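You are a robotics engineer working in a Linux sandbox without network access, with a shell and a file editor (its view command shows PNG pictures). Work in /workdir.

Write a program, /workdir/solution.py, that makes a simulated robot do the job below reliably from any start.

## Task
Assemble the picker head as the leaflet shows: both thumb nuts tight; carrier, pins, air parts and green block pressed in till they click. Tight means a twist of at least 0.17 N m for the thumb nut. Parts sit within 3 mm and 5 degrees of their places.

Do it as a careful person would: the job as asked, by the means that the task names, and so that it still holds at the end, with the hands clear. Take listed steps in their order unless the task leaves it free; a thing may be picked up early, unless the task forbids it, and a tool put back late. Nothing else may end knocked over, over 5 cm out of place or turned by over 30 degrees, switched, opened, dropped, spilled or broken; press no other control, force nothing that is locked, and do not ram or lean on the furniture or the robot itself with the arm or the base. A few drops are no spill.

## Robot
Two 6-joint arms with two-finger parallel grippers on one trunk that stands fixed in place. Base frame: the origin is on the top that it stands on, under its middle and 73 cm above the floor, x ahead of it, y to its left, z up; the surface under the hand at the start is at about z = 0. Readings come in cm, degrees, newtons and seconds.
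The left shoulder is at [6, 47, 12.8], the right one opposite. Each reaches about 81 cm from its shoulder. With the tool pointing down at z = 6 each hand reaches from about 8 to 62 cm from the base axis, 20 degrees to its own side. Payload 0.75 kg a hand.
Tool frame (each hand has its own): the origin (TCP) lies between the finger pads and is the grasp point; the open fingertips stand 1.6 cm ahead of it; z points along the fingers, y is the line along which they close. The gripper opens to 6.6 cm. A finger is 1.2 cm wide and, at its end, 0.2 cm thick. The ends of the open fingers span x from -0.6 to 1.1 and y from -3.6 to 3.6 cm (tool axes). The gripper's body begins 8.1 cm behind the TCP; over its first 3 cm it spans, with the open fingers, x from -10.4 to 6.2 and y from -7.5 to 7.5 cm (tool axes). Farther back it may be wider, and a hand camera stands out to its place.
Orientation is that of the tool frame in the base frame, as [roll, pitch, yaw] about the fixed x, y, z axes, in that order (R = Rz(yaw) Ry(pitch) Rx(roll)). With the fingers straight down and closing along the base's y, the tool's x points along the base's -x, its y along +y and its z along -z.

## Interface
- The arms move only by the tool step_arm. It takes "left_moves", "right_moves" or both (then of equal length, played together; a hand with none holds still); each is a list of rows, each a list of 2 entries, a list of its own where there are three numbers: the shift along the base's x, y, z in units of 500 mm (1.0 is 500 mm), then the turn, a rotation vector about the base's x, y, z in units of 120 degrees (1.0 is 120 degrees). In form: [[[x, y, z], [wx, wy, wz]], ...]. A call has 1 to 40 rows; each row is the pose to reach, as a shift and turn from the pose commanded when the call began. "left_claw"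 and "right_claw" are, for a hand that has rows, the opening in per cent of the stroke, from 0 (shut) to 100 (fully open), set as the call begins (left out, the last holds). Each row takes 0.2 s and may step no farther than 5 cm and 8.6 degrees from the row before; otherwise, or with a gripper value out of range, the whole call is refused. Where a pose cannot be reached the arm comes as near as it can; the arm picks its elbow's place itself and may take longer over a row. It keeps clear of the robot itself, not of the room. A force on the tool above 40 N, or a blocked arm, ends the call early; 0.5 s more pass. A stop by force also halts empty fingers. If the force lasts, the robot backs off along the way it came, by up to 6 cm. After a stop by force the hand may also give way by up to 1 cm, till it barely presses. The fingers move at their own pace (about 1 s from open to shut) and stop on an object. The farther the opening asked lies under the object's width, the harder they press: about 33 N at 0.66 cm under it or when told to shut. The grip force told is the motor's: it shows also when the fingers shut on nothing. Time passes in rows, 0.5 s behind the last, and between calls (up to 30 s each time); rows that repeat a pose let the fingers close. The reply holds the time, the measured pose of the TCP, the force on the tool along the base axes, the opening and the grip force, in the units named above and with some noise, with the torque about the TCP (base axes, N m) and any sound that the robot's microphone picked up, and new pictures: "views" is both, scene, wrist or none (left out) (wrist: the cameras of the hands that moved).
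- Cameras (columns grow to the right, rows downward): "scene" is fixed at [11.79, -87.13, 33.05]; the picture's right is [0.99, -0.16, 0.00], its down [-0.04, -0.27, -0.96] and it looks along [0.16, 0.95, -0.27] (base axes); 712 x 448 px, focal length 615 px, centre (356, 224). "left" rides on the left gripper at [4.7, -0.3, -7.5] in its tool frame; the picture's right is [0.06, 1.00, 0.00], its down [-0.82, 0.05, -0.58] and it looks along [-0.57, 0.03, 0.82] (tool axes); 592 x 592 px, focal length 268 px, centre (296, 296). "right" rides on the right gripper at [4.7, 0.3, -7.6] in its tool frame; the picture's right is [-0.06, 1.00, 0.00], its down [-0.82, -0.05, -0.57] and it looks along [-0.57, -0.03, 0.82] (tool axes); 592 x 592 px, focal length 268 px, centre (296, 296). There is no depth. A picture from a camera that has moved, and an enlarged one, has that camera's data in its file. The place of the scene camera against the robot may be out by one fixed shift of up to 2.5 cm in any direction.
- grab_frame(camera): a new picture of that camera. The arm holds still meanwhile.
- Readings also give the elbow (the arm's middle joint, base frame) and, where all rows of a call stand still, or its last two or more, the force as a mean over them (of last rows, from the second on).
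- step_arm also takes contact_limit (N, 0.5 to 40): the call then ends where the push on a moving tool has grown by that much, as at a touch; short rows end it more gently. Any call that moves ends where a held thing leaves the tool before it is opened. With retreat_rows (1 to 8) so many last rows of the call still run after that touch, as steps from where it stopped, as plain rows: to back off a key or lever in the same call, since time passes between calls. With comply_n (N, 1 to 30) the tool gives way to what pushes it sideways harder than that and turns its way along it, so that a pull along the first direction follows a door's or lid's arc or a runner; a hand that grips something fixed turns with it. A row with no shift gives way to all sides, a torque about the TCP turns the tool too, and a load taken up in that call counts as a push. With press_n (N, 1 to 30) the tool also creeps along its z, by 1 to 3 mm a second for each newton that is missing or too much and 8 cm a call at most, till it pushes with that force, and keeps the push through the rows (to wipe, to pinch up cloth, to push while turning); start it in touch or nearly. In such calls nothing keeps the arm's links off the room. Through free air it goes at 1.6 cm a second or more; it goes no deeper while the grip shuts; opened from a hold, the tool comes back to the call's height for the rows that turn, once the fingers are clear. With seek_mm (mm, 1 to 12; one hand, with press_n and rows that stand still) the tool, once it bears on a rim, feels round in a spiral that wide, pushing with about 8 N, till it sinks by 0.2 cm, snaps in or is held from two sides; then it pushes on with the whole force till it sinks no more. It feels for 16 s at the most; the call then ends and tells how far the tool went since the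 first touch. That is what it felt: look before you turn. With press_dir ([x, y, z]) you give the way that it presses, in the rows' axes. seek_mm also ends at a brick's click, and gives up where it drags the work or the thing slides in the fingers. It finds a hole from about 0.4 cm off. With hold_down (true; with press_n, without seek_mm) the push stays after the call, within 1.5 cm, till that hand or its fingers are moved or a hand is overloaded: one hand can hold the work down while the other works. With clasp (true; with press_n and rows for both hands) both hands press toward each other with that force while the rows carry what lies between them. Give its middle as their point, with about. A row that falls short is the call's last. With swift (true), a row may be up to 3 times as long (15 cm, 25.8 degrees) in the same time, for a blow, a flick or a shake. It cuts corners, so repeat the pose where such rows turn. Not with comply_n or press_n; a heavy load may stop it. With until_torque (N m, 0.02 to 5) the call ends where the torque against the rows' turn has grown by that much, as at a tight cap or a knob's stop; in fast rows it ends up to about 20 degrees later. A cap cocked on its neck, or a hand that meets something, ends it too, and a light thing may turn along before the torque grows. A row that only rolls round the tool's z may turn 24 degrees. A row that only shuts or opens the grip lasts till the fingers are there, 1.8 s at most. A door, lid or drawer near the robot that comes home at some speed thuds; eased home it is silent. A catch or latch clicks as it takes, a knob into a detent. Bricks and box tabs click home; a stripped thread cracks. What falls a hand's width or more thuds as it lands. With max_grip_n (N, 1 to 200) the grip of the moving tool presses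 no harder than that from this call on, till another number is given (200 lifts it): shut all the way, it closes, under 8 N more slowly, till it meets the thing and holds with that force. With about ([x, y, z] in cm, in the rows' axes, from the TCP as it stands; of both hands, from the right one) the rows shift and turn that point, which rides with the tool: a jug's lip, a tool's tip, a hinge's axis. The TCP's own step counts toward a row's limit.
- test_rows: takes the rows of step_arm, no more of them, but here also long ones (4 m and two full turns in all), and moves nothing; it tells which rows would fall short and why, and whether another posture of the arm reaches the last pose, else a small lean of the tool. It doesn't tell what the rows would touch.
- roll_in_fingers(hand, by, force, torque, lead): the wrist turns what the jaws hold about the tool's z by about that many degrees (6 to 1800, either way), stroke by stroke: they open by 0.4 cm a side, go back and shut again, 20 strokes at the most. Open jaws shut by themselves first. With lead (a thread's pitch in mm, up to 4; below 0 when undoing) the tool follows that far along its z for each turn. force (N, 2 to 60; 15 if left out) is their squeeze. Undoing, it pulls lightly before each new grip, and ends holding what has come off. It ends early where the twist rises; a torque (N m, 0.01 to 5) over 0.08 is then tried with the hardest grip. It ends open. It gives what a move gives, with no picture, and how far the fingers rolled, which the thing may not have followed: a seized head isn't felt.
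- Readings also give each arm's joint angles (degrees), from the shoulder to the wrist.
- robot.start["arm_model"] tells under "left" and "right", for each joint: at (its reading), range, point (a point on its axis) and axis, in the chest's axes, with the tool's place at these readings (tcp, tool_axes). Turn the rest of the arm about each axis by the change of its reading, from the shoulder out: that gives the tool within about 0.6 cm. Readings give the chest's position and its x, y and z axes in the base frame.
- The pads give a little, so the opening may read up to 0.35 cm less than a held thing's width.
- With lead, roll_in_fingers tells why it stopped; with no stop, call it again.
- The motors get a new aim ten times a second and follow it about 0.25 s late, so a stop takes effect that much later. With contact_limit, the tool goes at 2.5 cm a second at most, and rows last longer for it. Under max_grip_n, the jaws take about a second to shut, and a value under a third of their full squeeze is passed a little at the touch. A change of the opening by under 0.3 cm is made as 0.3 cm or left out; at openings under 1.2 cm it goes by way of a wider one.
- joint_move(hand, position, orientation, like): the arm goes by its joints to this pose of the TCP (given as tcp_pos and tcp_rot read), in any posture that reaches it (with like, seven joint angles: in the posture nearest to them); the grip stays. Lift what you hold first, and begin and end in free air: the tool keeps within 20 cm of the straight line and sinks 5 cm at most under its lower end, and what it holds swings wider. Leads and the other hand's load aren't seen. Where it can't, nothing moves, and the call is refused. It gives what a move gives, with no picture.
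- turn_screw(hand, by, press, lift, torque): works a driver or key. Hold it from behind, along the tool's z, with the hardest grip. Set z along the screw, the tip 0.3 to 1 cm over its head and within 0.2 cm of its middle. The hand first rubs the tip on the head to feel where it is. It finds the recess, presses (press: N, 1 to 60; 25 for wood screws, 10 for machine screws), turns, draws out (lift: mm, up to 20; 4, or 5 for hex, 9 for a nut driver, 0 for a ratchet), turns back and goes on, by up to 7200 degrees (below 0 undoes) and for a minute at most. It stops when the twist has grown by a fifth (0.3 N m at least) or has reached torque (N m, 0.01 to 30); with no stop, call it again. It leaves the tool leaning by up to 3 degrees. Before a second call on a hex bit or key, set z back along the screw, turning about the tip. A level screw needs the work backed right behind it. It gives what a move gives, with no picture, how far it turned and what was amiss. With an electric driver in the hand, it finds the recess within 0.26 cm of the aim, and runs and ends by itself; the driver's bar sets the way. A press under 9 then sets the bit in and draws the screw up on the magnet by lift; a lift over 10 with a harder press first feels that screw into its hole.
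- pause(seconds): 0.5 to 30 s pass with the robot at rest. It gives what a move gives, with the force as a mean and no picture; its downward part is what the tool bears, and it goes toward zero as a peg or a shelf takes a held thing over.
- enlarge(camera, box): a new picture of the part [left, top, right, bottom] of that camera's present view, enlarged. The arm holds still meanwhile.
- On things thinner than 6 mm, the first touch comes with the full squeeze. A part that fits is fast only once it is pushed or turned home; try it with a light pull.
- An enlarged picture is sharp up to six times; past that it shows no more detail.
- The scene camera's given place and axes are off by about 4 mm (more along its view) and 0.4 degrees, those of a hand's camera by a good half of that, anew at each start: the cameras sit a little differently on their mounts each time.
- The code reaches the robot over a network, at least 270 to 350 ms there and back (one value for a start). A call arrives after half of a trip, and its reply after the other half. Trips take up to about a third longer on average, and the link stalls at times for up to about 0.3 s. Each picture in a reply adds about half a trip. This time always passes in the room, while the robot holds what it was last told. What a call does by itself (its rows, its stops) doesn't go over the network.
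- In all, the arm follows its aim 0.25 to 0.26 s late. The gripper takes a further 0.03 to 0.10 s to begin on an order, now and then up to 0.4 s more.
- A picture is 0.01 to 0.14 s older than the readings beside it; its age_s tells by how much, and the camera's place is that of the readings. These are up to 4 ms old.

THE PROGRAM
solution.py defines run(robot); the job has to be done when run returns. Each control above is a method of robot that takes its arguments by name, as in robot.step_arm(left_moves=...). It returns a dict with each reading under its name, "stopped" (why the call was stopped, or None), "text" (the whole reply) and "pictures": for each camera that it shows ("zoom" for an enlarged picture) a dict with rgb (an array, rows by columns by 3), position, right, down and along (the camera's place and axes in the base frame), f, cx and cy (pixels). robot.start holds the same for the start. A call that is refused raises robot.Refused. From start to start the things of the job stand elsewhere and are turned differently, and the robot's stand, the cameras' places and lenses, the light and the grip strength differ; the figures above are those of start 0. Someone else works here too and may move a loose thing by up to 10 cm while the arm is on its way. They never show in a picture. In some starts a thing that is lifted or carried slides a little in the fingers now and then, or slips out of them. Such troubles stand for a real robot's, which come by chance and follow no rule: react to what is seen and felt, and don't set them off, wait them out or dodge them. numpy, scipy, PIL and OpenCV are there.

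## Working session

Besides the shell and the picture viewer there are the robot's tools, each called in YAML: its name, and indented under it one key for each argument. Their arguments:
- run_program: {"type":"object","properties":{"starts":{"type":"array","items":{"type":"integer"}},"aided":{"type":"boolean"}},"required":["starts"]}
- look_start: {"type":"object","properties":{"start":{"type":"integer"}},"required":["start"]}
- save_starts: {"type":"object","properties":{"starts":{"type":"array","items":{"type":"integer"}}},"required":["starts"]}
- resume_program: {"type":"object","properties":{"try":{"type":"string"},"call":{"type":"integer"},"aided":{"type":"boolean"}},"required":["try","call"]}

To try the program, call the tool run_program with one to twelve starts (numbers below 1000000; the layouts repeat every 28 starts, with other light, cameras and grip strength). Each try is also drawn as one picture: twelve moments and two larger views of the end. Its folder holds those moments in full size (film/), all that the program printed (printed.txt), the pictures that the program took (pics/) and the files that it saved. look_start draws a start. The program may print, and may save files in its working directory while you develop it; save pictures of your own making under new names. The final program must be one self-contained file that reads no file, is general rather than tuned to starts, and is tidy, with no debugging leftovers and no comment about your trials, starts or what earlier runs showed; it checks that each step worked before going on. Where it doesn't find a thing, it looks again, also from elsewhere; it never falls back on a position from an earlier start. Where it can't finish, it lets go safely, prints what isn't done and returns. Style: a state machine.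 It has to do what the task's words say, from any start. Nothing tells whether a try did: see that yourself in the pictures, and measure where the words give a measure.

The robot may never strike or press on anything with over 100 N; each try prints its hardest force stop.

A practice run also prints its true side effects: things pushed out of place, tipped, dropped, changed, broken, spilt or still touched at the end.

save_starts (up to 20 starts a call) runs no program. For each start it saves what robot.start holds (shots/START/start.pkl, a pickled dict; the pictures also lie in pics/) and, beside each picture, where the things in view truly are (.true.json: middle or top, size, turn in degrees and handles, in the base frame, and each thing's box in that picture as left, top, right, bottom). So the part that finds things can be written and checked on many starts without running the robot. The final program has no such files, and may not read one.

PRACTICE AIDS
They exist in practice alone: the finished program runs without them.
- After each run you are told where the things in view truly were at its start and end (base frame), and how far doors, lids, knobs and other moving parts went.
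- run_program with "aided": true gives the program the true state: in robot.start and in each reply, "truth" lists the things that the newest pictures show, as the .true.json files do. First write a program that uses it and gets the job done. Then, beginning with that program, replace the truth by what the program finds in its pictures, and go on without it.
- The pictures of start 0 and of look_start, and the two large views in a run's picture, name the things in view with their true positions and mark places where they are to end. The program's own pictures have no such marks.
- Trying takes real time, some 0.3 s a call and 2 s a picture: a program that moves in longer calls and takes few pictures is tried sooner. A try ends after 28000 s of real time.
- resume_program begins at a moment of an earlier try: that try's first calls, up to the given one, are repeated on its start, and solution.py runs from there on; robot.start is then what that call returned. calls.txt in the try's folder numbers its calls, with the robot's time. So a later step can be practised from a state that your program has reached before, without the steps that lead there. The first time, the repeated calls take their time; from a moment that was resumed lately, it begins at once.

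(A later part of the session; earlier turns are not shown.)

```bash
cd /workdir; ls; wc -l src/*.py; cat src/h_job.py
```

```text
dbg
dev
log.txt
pics
runs
shots
solution.py
src
start0
t.py
   281 src/a_geometry.py
   298 src/b_vision.py
   187 src/c_models.py
   320 src/d_arm.py
   240 src/e_world.py
   304 src/f_find.py
   338 src/g_plan.py
   599 src/h_job.py
  2567 total

# ----------------------------------------------------------------------------
# The job, as a state machine.
# ----------------------------------------------------------------------------

PITCH, NUT_OPENING = 0.1, 3.4
PATIENCE = 12
SURVEY = [np.array([x, y, 1.0]) for k, y in enumerate((22, 4, -13, -29)) for x in (9, -3, -15, -26)[::1 if k % 2 else -1]]


def nudge(attempt):
    """A small level shift of the aim: none for the first two attempts, then a new direction for each."""
    return 0.16 * turn(EZ, 115 * attempt) @ EX * (attempt > 1)


class Seat:
    """Where a part belongs: its foot's place on the bench, or on the part in another seat, its host.

    entry: how far over its seat the part first meets a hole or stud; drop: how far over it the part is let go;
    tilt: a lean of the tool (degrees) that makes mounting it awkward; fastening: None, "click" or "screw".
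    """

    def __init__(self, kind, x, y, foot, entry, drop=0.0, tilt=45, fastening=None, host=None):
        self.kind, self.place, self.host = kind, pose((x, y, foot + kind.height / 2)), host
        self.entry, self.drop, self.tilt, self.fastening = entry, drop, tilt, fastening
        self.part = None

    @property
    def pose(self):
        if self.host is None:
            return self.place
        return nearest_twin(self.host.kind, self.host.part.pose, self.host.pose) @ inv(self.host.pose) @ self.place

    def mouth(self):
        return self.pose[:3, 3] + EZ * (self.entry - self.kind.height / 2)

    def miss(self, t):
        """How far a part at pose t is from this seat, as a twist."""
        return twist_between(nearest_twin(self.kind, self.pose, t), t)

    def takes(self, t, slack):
        """Whether a part at pose t is in this seat, with the tolerances scaled by slack."""
        miss = self.miss(t)
        return norm(miss[:3]) < 0.3 * slack and math.degrees(norm(miss[3:])) < 5 * slack

    def has_entered(self, t):
        miss = self.miss(t)
        return norm(miss[:2]) < 0.4 and miss[2] < self.entry and math.degrees(norm(miss[3:])) < 10


def leaflet_seats():
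    """The seats, in the leaflet's order."""
    seats = [Seat(SILENCER, PORT[0], -PORT[1], FLANGE_TOP - 0.92, 0.92, fastening="click"),
             Seat(FITTING, *PORT, FLANGE_TOP - 0.92, 0.92, fastening="click"),
             Seat(TERMINAL, POCKET[0], -POCKET[1], FLANGE_TOP - 0.95, 0.95, fastening="click"),
             Seat(READER, *POCKET, FLANGE_TOP - 1.2, 1.2),
             Seat(INSULATOR, 0, 0, FLANGE_TOP, 7.5, 0.5, 25),
             Seat(CYLINDER, 0, 0, 3.4, 6.7, 0, 25),
             Seat(SPRING, 0, 0, 4.2, 3.8, 2.85),
             Seat(PISTON, 0, 0, 6.4, 1.6),
             Seat(END_PLATE, 0, 0, 8.0, 3.8, 0.4, 25)]
    seats += [Seat(NUT, 0, side * STUD_Y, 8.8, 1.3, 0.6, 12, "screw") for side in (-1, 1)]
    seats.append(Seat(CARRIER, 0, 0, 10.95, 0.85, 0, 25, "click"))
    return seats + [Seat(PIN, x * PIN_SPACING, y * PIN_SPACING, 12.38, 0.88, 0, 40, "click", seats[-1])
                    for x, y in ((1, 1), (-1, 1), (1, -1), (-1, -1))]


class Job:
    """Each state is a method that returns the next state. A state that cannot go on raises Trouble."""

    def __init__(self, robot):
        self.world, self.refused = World(robot), robot.Refused
        self.seats = leaflet_seats()
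        self.arm = self.in_hand = None
        self.take_up(None)

    def take_up(self, seat):
        """Starts afresh on a seat."""
        self.seat, self.part, self.leg, self.fast = seat, None, None, False
        self.banned, self.failures, self.set_downs, self.looks, self.blocks, self.tamps = [], 0, 0, 0, 0, 0

    def run(self, state):
        while state:
            try:
                state = state()
            except (Trouble, self.refused, ValueError, cv2.error) as trouble:
                if state in (self.approach, self.grasp):
                    self.banned.append((self.leg.arm.hand, self.leg.pick))
                elif state in (self.carry, self.set_down, self.align, self.insert, self.press):
                    self.banned.append((self.leg.arm.hand, self.leg.place))
                state = self.failed(trouble, self.recover if self.seat else state)

    def failed(self, reason, then):
        """Counts a failure. Gives the state that tries again, for as long as that is worth while."""
        print(f"{self.seat.kind.name if self.seat else 'bench'}: {reason}")
        self.failures += 1
        if self.failures <= PATIENCE:
            return then
        return self.give_up if self.failures <= PATIENCE + 3 else self.report

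    # Moves and looks that the states share

    def travel(self, arm, target):
        """Takes an arm to a pose by a clear path, after parking the other one."""
        if self.arm not in (None, arm):
            self.park(self.arm)
        self.arm = arm
        goal = arm.posture(target)
        held = self.part if self.in_hand is not None else None
        path = None if goal is None else clear_path(self.world, arm, goal, held, self.in_hand)
        if path is None:
            raise Trouble("no clear path")
        unhindered(arm.follow(path))

    def park(self, arm):
        self.travel(arm, arm.stand @ pose((26, 47 * arm.side, 22), tool_down(0)))
        self.arm = None

    def go_and_see(self, point, distance, arms=None, avoid=(), slant=15):
        """Takes a camera to where it sees a point. Tells whether there is such a place."""
        options = viewpoints(self.world, arms or self.world.free_arms(), point, distance, avoid, slant)
        for arm, tool in itertools.islice(options, 8):
            if clear_path(self.world, arm, arm.posture(tool)):
                self.travel(arm, tool)
                return True
        return False

    def scan(self, points):
        """Whole views of the bench round these points."""
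        return [self.world.look(self.arm, point)[0] for point in points if self.go_and_see(point, 24)]

    def recognised(self, part):
        """Corrects a part's pose by a close look from where the hand is. Tells whether the part is there."""
        world, guess, leniency = self.world, part.pose, 0.02 * min(self.failures, 4)
        new = world.look(self.arm, guess[:3, 3], 2 * part.kind.radius + 4)[-1:]
        if part.racked:
            return agreement(world, part, new) > RACKED - leniency
        for views in [part.views[-1:] + new] * bool(part.views) + [new]:
            part.put(recognise(world, part.kind, views, guess, 1.5, [part])[1])
            if agreement(world, part, new) > THERE - leniency:
                part.views = views
                return True
        part.put(guess)
        return False

    def examined(self, part, slant=25):
        """Looks at a part from a new side. Tells whether it is there."""
        point = part.pose[:3, 3]
        avoid = [unit(point - view.pose[:3, 3]) for view in part.views[-1:]]
        return self.go_and_see(point, 17, avoid=avoid, slant=slant) and self.recognised(part)

    def candidates(self):
        """The parts that may go into the present seat."""
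        if self.part:
            return [self.part]
        return [part for part in self.world.parts if part.kind is self.seat.kind and not part.mounted]

    # Getting to know the bench

    def start(self):
        """Finds the bench."""
        left, right = self.world.arms
        self.park(left)
        for yaws in ((-6, 0, 6), range(0, 360, 6)):
            for x, y, yaw in ((28, -8, 20), (26, -14, 45), (24, -5, 0), (32, -10, 30)):
                self.travel(right, pose((x, y, 26), tool_down(yaw)))
                if self.world.find_bench(right, yaws):
                    return self.calibrate
        self.failures += PATIENCE // 2
        raise Trouble("the flange is not to be seen")

    def calibrate(self):
        """Shows each camera its own fingers and the bench."""
        for arm in self.world.arms[::-1]:
            point = np.array([-6, 8 * arm.side, 1])
            for distance, opening in ((24, 2.0), (20, STROKE)):
                if not self.go_and_see(point, distance, [arm], [arm.camera()[:3, :3] @ SIGHT]):
                    raise Trouble("a hand does not reach it")
                arm.grip(opening)
                self.world.calibrate_mount(arm)
                self.world.look(arm, point)
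        return self.survey

    def survey(self):
        """Looks all over the bench for the leaflet and the parts."""
        world, views = self.world, self.scan(SURVEY)
        world.find_leaflet(views)
        world.parts = []
        world.parts += racked_pins(world, views)
        doubtful = find_parts(world, [seat.kind for seat in self.seats if seat.kind is not PIN], views)
        for part in sorted(doubtful, key=lambda part: part.pose[1, 3]):
            if not any(self.examined(part, slant) for slant in (25, 45)):
                world.parts.remove(part)
        return self.choose

    def choose(self):
        """Takes up the next seat that is empty."""
        self.take_up(next((seat for seat in self.seats if seat.part is None), None))
        if self.seat is None:
            return self.finish
        return self.steady if self.candidates() else self.search

    def search(self):
        """Looks for a part where it was last seen, then round that place, then all over the bench."""
        world, kind, views = self.world, self.seat.kind, []
        last = self.part.pose[:3, 3] * (1, 1, 0) if self.part else np.zeros(3)
        world.parts = [part for part in world.parts if part is not self.part]
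        points = sorted(SURVEY, key=lambda point: norm(point - last))
        for batch in ([last + EZ * (world.floor(last[None])[0] + 1)], points[:4], points[4:]):
            views += self.scan(batch)
            found = [(1.0, pin) for pin in racked_pins(world, views)] if kind is PIN else []
            for score, part in found + Sightings(world, kind, views, bench_tiles(world, views)).best(4):
                if score > THERE - 0.08 and self.examined(part):
                    world.parts.append(part)
                    self.part, self.looks = part, 0
                    return self.steady
            self.free_helper()
        self.failures += PATIENCE // 3
        raise Trouble("it is not to be found")

    # Steadying the carrier, which would tip on its rod under the push on a pin

    def steady(self):
        """For a pin, has the hand that is farther from it hold the carrier."""
        if self.seat.host:
            place = self.candidates()[0].pose[:3, 3]
            self.hold_level(max(self.world.arms, key=lambda arm: norm(arm.base()[:3, 3] - place)), self.seat.host)
        return self.plan

    def hold_level(self, arm, seat):
        """Takes hold of the carrier and turns it level and square."""
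        world, part = self.world, seat.part
        if world.helper is not arm:
            self.free_helper()
            self.travel(arm, steadying_grip(world, arm, part) @ pose(-BACK_OFF * EZ))
            arm.grip(6.2)
            refit(world, part, world.look(arm, part.pose[:3, 3], 8))
            tool = steadying_grip(world, arm, part)
            arm.settle(tool @ pose(-2.5 * EZ), 0.2, 0.2)
            arm.settle(tool, 0.12, 0.15)
            arm.grip(0, 3)
            world.helper, self.arm = arm, None
            if abs(arm.opening - 4.3) > 0.5:
                self.free_helper()
                raise Trouble("the fingers missed the carrier")
        world.helper_solids = []
        for _ in range(4):
            refit(world, part, world.look(arm, part.pose[:3, 3], 8))
            miss = seat.miss(part.pose) * (1, 1, 0, 1, 1, 1)
            if norm(miss[:3]) < 0.15 and math.degrees(norm(miss[3:])) < 1.5:
                break
            before = arm.tool()
            arm.slide(twisted(before, -miss, part.pose[:3, 3]))
            part.put(arm.tool() @ inv(before) @ part.pose)
        world.helper_solids = hand_solids(arm.tool(), arm.opening)

    def free_helper(self):
        """Lets go of the carrier, if a hand holds it, and sees how it stands then."""
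        world, arm, part = self.world, self.world.helper, self.seats[-1].host.part
        if arm:
            if self.arm:
                self.park(self.arm)
            world.helper, world.helper_solids, self.arm = None, [], arm
            arm.relax()
            arm.grip(6.0, 2)
            arm.slide(arm.tool() @ pose(-BACK_OFF * EZ))
            refit(world, part, world.look(arm, part.pose[:3, 3], 8))

    # Taking a part to its seat

    def plan(self):
        """Chooses the part, the arm and the grip. They stand once a look from that grip's side has borne them out."""
        holder = self.arm if self.in_hand is not None else None
        legs = [Planner(self.world, part, self.seat, 2.0 + self.set_downs, self.banned, holder).first_leg()
                for part in self.candidates()]
        if not any(legs):
            if holder:
                return self.lay_aside
            raise Trouble("no grip takes it to its seat")
        self.leg = min(filter(None, legs), key=lambda leg: leg.cost)
        self.part = self.leg.part
        if holder:
            return self.carry
        if self.looks and self.arm is self.leg.arm:
            change = twist_between(self.arm.tool(), lifted(self.leg.pick, HOVER))
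            if (norm(change[:3]) < 2.5 and norm(change[3:]) < 0.35) or self.looks > 3:
                return self.grasp
        return self.approach

    def approach(self):
        """Hovers over the part and looks at it closely."""
        self.travel(self.leg.arm, lifted(self.leg.pick, HOVER))
        self.looks += 1
        return self.plan if self.recognised(self.part) else self.failed("it is not where it was", self.search)

    def grasp(self):
        leg, arm, part = self.leg, self.arm, self.part
        if self.looks > 3:
            self.travel(arm, lifted(leg.pick, HOVER))
        arm.grip(leg.opening)
        arm.settle(lifted(leg.pick, 2.0), 0.15, 0.5)
        arm.settle(lifted(leg.pick, 0.7), 0.15, 0.3, 2)
        arm.settle(leg.pick, 0.15, 0.12, 3)
        arm.grip(0, 3)
        part.views, self.looks, arm.clicked = [], 0, False
        if not self.grips_part():
            raise Trouble("the fingers missed it")
        self.in_hand = squeezed(part.kind, inv(arm.tool()) @ part.pose)
        arm.weight, part.racked = part.kind.weight, False
        self.lift_clear()
        return self.carry

    def grips_part(self):
        return abs(self.arm.opening - self.leg.width + 0.1) < 0.4

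    def miss(self):
        """How far the held part is from its seat, as a twist."""
        return self.seat.miss(self.arm.tool() @ self.in_hand)

    def lift_clear(self):
        """Lifts the held part off the bench, or out of its seat."""
        miss = self.miss()
        height = self.seat.entry + 1.5 - miss[2] if norm(miss[:2]) < 1.5 else 6.5 - (self.arm.tool() @ self.in_hand)[2, 3]
        if height > 0.3:
            self.arm.rise(height)

    def tool_for(self, end, height=0.0):
        """The tool's pose that holds the part this far over a pose."""
        return lifted(nearest_twin(self.part.kind, end, self.leg.place @ self.in_hand), height) @ inv(self.in_hand)

    def look_at_held(self, point):
        """Sees how the part sits in the fingers, and where the hand is against a point."""
        world, arm, part = self.world, self.arm, self.part
        part.put(arm.tool() @ self.in_hand)
        views = world.look(arm, (point + part.pose[:3, 3]) / 2, 2 * part.kind.radius + 4)
        if not self.grips_part():
            raise Trouble("it has slipped out")
        _, self.in_hand = fit_held(arm, part.kind, self.in_hand, views[-1:], world.solids([part]))
        part.put(arm.tool() @ self.in_hand)
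        if self.seat.host and norm(point - self.seat.mouth()) < 3:
            refit(world, self.seat.host.part, views, spread((0.1, 0.1, 0.03), (0.3, 0.3, 0.5)))

    def carry(self):
        arm, seat = self.arm, self.seat
        if not self.leg.final:
            self.travel(arm, lifted(self.leg.place, 3))
            return self.set_down
        over = self.tool_for(seat.pose, seat.entry + 1.2)
        stage = raised(arm, over, over[2, 3] + 1.6)
        self.travel(arm, arm.tool(stage[0]) if stage else over)
        self.look_at_held(seat.mouth())
        return self.align

    def set_down(self):
        """Lays the part on a free spot, to take it by another grip."""
        arm, kind, leg = self.arm, self.part.kind, self.leg
        self.look_at_held(leg.end[:3, 3])
        planned = leg.place @ self.in_hand
        up = max((sign * up for up in kind.rests for sign in ((1,) if abs(up[2]) > 0.9 else (1, -1))),
                 key=lambda v: planned[2, :3] @ v)
        if kind.flips and planned[2, 2] < -0.5:
            up = -EZ
        elif not kind.fold and abs(leg.end[2, 2]) < 0.5:
            up = unit(planned[2, :3] * (1, 1, 0))
        end = pose(leg.end[:3, 3], swing(planned[:3, :3] @ up, EZ) @ planned[:3, :3])
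        self.lay_down(self.world.lowered(kind, end) @ inv(self.in_hand))
        return self.steady if self.set_downs < 6 else self.failed("it is laid down too often", self.steady)

    def lay_aside(self):
        self.put_away()
        return self.failed("it had to be laid aside", self.search)

    def put_away(self):
        """Lays the part on a free spot just as it hangs in the fingers."""
        world, arm, part = self.world, self.arm, self.part
        axes = (arm.tool() @ self.in_hand)[:3, :3]
        for yaw, spot in itertools.product((0, 30, -30, 60, -60, 90, -90), free_spots(world, part)):
            tool = world.lowered(part.kind, pose(spot, turn(EZ, yaw) @ axes)) @ inv(self.in_hand)
            tool = lifted(tool, max(-world.hand_room(tool, arm.opening, [part]), 0))
            if strain(arm.postures([tool, lifted(tool, 3)])).sum() < 8 and tool[2, 3] < 9:
                self.travel(arm, lifted(tool, 3))
                return self.lay_down(tool)
        raise Trouble("there is no place to lay it")

    def lay_down(self, tool):
        self.arm.settle(lifted(tool, 0.8), 0.3, 0.3, 2)
        self.arm.settle(lifted(tool, -0.05), 0.3, 0.1, 2)
        self.set_downs += 1
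        self.let_go()

    def let_go(self):
        arm, part = self.arm, self.part
        if self.in_hand is not None:
            part.put(arm.tool() @ self.in_hand)
        self.in_hand, arm.weight, self.looks = None, 0.0, 0
        arm.relax(5 * arm.clicked)
        arm.grip(min(arm.opening + 0.8, STROKE), 2)
        if self.world.hand_room(arm.tool(), arm.opening) < 2:
            arm.rise(HOVER)

    # Mounting it

    def align(self):
        """Holds the part just over its seat, till another look no longer changes the aim."""
        seat = self.seat
        for _ in range(3):
            before = self.tool_for(seat.pose)
            if self.world.hand_room(lifted(before, seat.drop), self.arm.opening, [self.part]) < -0.6:
                raise Trouble("the hand has no room at the seat")
            self.arm.settle(lifted(before, seat.entry + 0.8), 0.2, 0.3, 2)
            self.look_at_held(seat.mouth())
            change = twist_between(before, self.tool_for(seat.pose))
            if norm(change[:3]) < 0.15 and norm(change[3:]) < 0.03:
                break
        return self.insert

    def insert(self):
        """Brings the part into its hole or onto its studs, each time a little differently, and lowers it."""
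        seat, arm = self.seat, self.arm
        home, self.blocks = shifted(self.tool_for(seat.pose), nudge(self.blocks)), self.blocks + 1
        arm.settle(lifted(home, seat.entry + 0.35), 0.08, 0.2, 5)
        arm.slide(lifted(home, seat.entry - 0.5), 0.4, free=False)
        if seat.fastening == "click":
            return self.press
        for height in np.arange(seat.entry - 0.6, seat.drop + 0.5, -1.7):
            self.lower_to(height)
            if seat.entry > 3 and height > seat.entry - 3:
                self.look_at_held(seat.mouth())
                if math.degrees(norm(self.miss()[3:])) > 8:
                    raise Trouble("it has caught on a stud")
        self.lower_to(seat.drop - 0.1)
        return self.screw if seat.fastening == "screw" else self.release

    def lower_to(self, height):
        """Lowers the held part to this height over its seat. Where it sticks it is eased back and brought on again."""
        arm = self.arm
        for attempt in range(4):
            target = shifted(self.tool_for(self.seat.pose, height), 0.7 * nudge(attempt))
            if attempt:
                arm.slide(lifted(target, self.miss()[2] + 0.3 - height), 0.6, free=False)
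            arm.slide(target, 0.6, free=False)
            if self.miss()[2] > height + 0.4:
                unhindered(arm.push(apply(arm.tool(), self.in_hand[:3, 3]), 5, target))
            if self.miss()[2] < height + 0.5:
                return
        raise Trouble("it does not go in")

    def push_home(self, lowest, over):
        """Pushes harder and harder, till the part clicks or the tool has sunk to the height lowest."""
        arm = self.arm
        for force in range(4, 44, 4):
            if arm.clicked or arm.force[2] > 32 or arm.tool()[2, 3] < lowest:
                break
            if arm.push(self.seat.pose[:3, 3], force, over)["stopped"]:
                break
        arm.relax(5)

    def press(self):
        seat, home = self.seat, self.tool_for(self.seat.pose)
        self.push_home(home[2, 3] - 0.4, home if seat.kind in (CARRIER, PIN) else None)
        if not self.arm.clicked:
            self.look_at_held(seat.mouth())
            if self.miss()[2] > seat.entry - 0.2 or seat.kind is PIN:
                raise Trouble("it does not click")
        return self.release

    def tamp(self):
        """Presses the part home with the tips of the shut fingers."""
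        arm, tool = tamping_pose(self.world, self.part)
        self.travel(arm, lifted(tool, 2))
        arm.grip(0)
        self.world.look(arm, self.part.pose[:3, 3], 8)
        arm.settle(lifted(tool, 0.35), 0.08, 0.2, 5)
        arm.clicked, self.tamps = False, self.tamps + 1
        arm.slide(lifted(tool, -0.05), 0.3, free=False)
        self.push_home(tool[2, 3] - self.seat.entry - 0.3, tool)
        arm.rise(HOVER)
        self.fast = arm.clicked
        return self.verify

    def screw(self):
        """Runs the nut down stroke by stroke, till its twist rises."""
        arm, seat = self.leg.arm, self.seat
        stroke, height = screw_stroke(arm, seat.pose), seat.drop
        if self.in_hand is None:
            self.travel(arm, lifted(stroke[0], 3))
            arm.grip(NUT_OPENING)
            self.world.look(arm, seat.mouth(), 6)
            arm.settle(lifted(stroke[0], 2), 0.15, 0.3)
        self.in_hand = None
        self.part.put(seat.pose)
        for _ in range(int(9 * 360 / (6 * len(stroke)))):
            self.regrip_nut(lifted(stroke, height))
            sunk = height - PITCH * np.arange(len(stroke)) * 6 / 360
            reply = arm.follow(arm.postures(lifted(stroke, sunk))[1:], free=False, until_torque=0.12)
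            height = max(sunk[-1], 0.1)
            if (reply["stopped"] or arm.twist() > 0.17) and self.tighten(lifted(stroke, 0.1)):
                self.fast = True
                return self.release
        self.failures += 2
        raise Trouble("it does not get tight")

    def regrip_nut(self, stroke):
        """Opens, turns back to the start of the stroke and shuts on the nut."""
        arm = self.arm
        arm.grip(NUT_OPENING)
        path = arm.postures(stroke)
        arm.follow(path[np.abs(path - arm.q).max(1).argmin()::-1])
        arm.settle(stroke[0], 0.13, 0.25, 3)
        arm.grip(0)
        if not self.grips_part():
            raise Trouble("it has come off its stud")

    def tighten(self, stroke):
        """Turns the nut on in small steps. Tells whether its twist has come well over what is asked."""
        arm, twists = self.arm, [0, 0]
        self.regrip_nut(stroke)
        for step in range(1, 15):
            q = arm.posture(blend(stroke[0], stroke[10], step / 15))
            arm.play([arm.aim_for(q, np.r_[np.zeros(5), 1])] * 2)
            twists.append(arm.twist())
            if np.mean(twists[-2:]) > 0.3 or (step > 3 and twists[-1] < 0.12) or arm.opening < 2.1:
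                break
        return np.mean(sorted(twists)[-2:]) > 0.25

    def release(self):
        self.let_go()
        self.fast |= self.arm.clicked and self.seat.fastening == "click"
        return self.verify

    def verify(self):
        """Looks whether the part is in its seat, from a second side if the first look leaves doubt."""
        world, part, seat, views = self.world, self.part, self.seat, []
        top = apply(seat.pose, EZ * part.kind.height / 2)
        for _ in range(2):
            views += world.look(self.arm, seat.pose[:3, 3], 2 * part.kind.radius + 3)[-1:]
            score, t = fit_seated(world, part, seat, views)
            placed = score > SEATED and seat.takes(t, 1 + 0.1 * self.failures)
            if (placed and (self.fast or not seat.fastening)) or (self.fast and seat.fastening == "click"):
                part.put(t if placed and part.kind is CARRIER else nearest_twin(part.kind, seat.pose, part.pose))
                seat.part = part
                world.mount(part)
                return self.choose
            if len(views) > 1 or not self.go_and_see(top, 15, avoid=[unit(top - views[0].pose[:3, 3])], slant=35):
                break
        if score < SEATED:
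            return self.failed("it is not in its seat", self.search)
        part.put(t)
        part.views, self.fast = views, False
        if seat.fastening == "screw" and seat.has_entered(t):
            return self.failed("it is not down", self.screw)
        if seat.fastening == "click" and seat.has_entered(t) and part.kind is not PIN and self.tamps < 2:
            return self.tamp
        self.tamps = 0
        return self.failed("it sits badly", self.steady)

    # When things go wrong, and the end

    def recover(self):
        """Gets clear of whatever went wrong and takes the step up again from what is seen then."""
        if self.in_hand is not None and self.grips_part():
            self.arm.relax()
            self.lift_clear()
            self.look_at_held(apply(self.arm.tool(), FINGERTIP + 3 * EZ))
            return self.plan
        if self.arm:
            self.let_go()
        if self.arm and self.part and norm(self.seat.miss(self.part.pose)[:2]) < 3:
            return self.verify
        return self.search

    def give_up(self):
        """Lays down what the hand holds."""
        if self.in_hand is not None and self.grips_part():
            self.put_away()
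        elif self.arm:
            self.let_go()
        return self.finish

    def finish(self):
        """Leaves the carrier level and square, and the hands clear."""
        world, seat, arm = self.world, self.seats[-1].host, self.world.helper
        for _ in range(3 if arm else 0):
            self.hold_level(arm, seat)
            self.free_helper()
            if seat.takes(seat.part.pose, 0.6):
                break
        if self.arm:
            self.park(self.arm)
        return self.report

    def report(self):
        undone = [seat.kind.name for seat in self.seats if not (seat.part and (seat.host or seat.takes(seat.part.pose, 1)))]
        print("Not mounted: " + ", ".join(undone) if undone else "The picker head is assembled.")


def run(robot):
    job = Job(robot)
    job.run(job.start)
```

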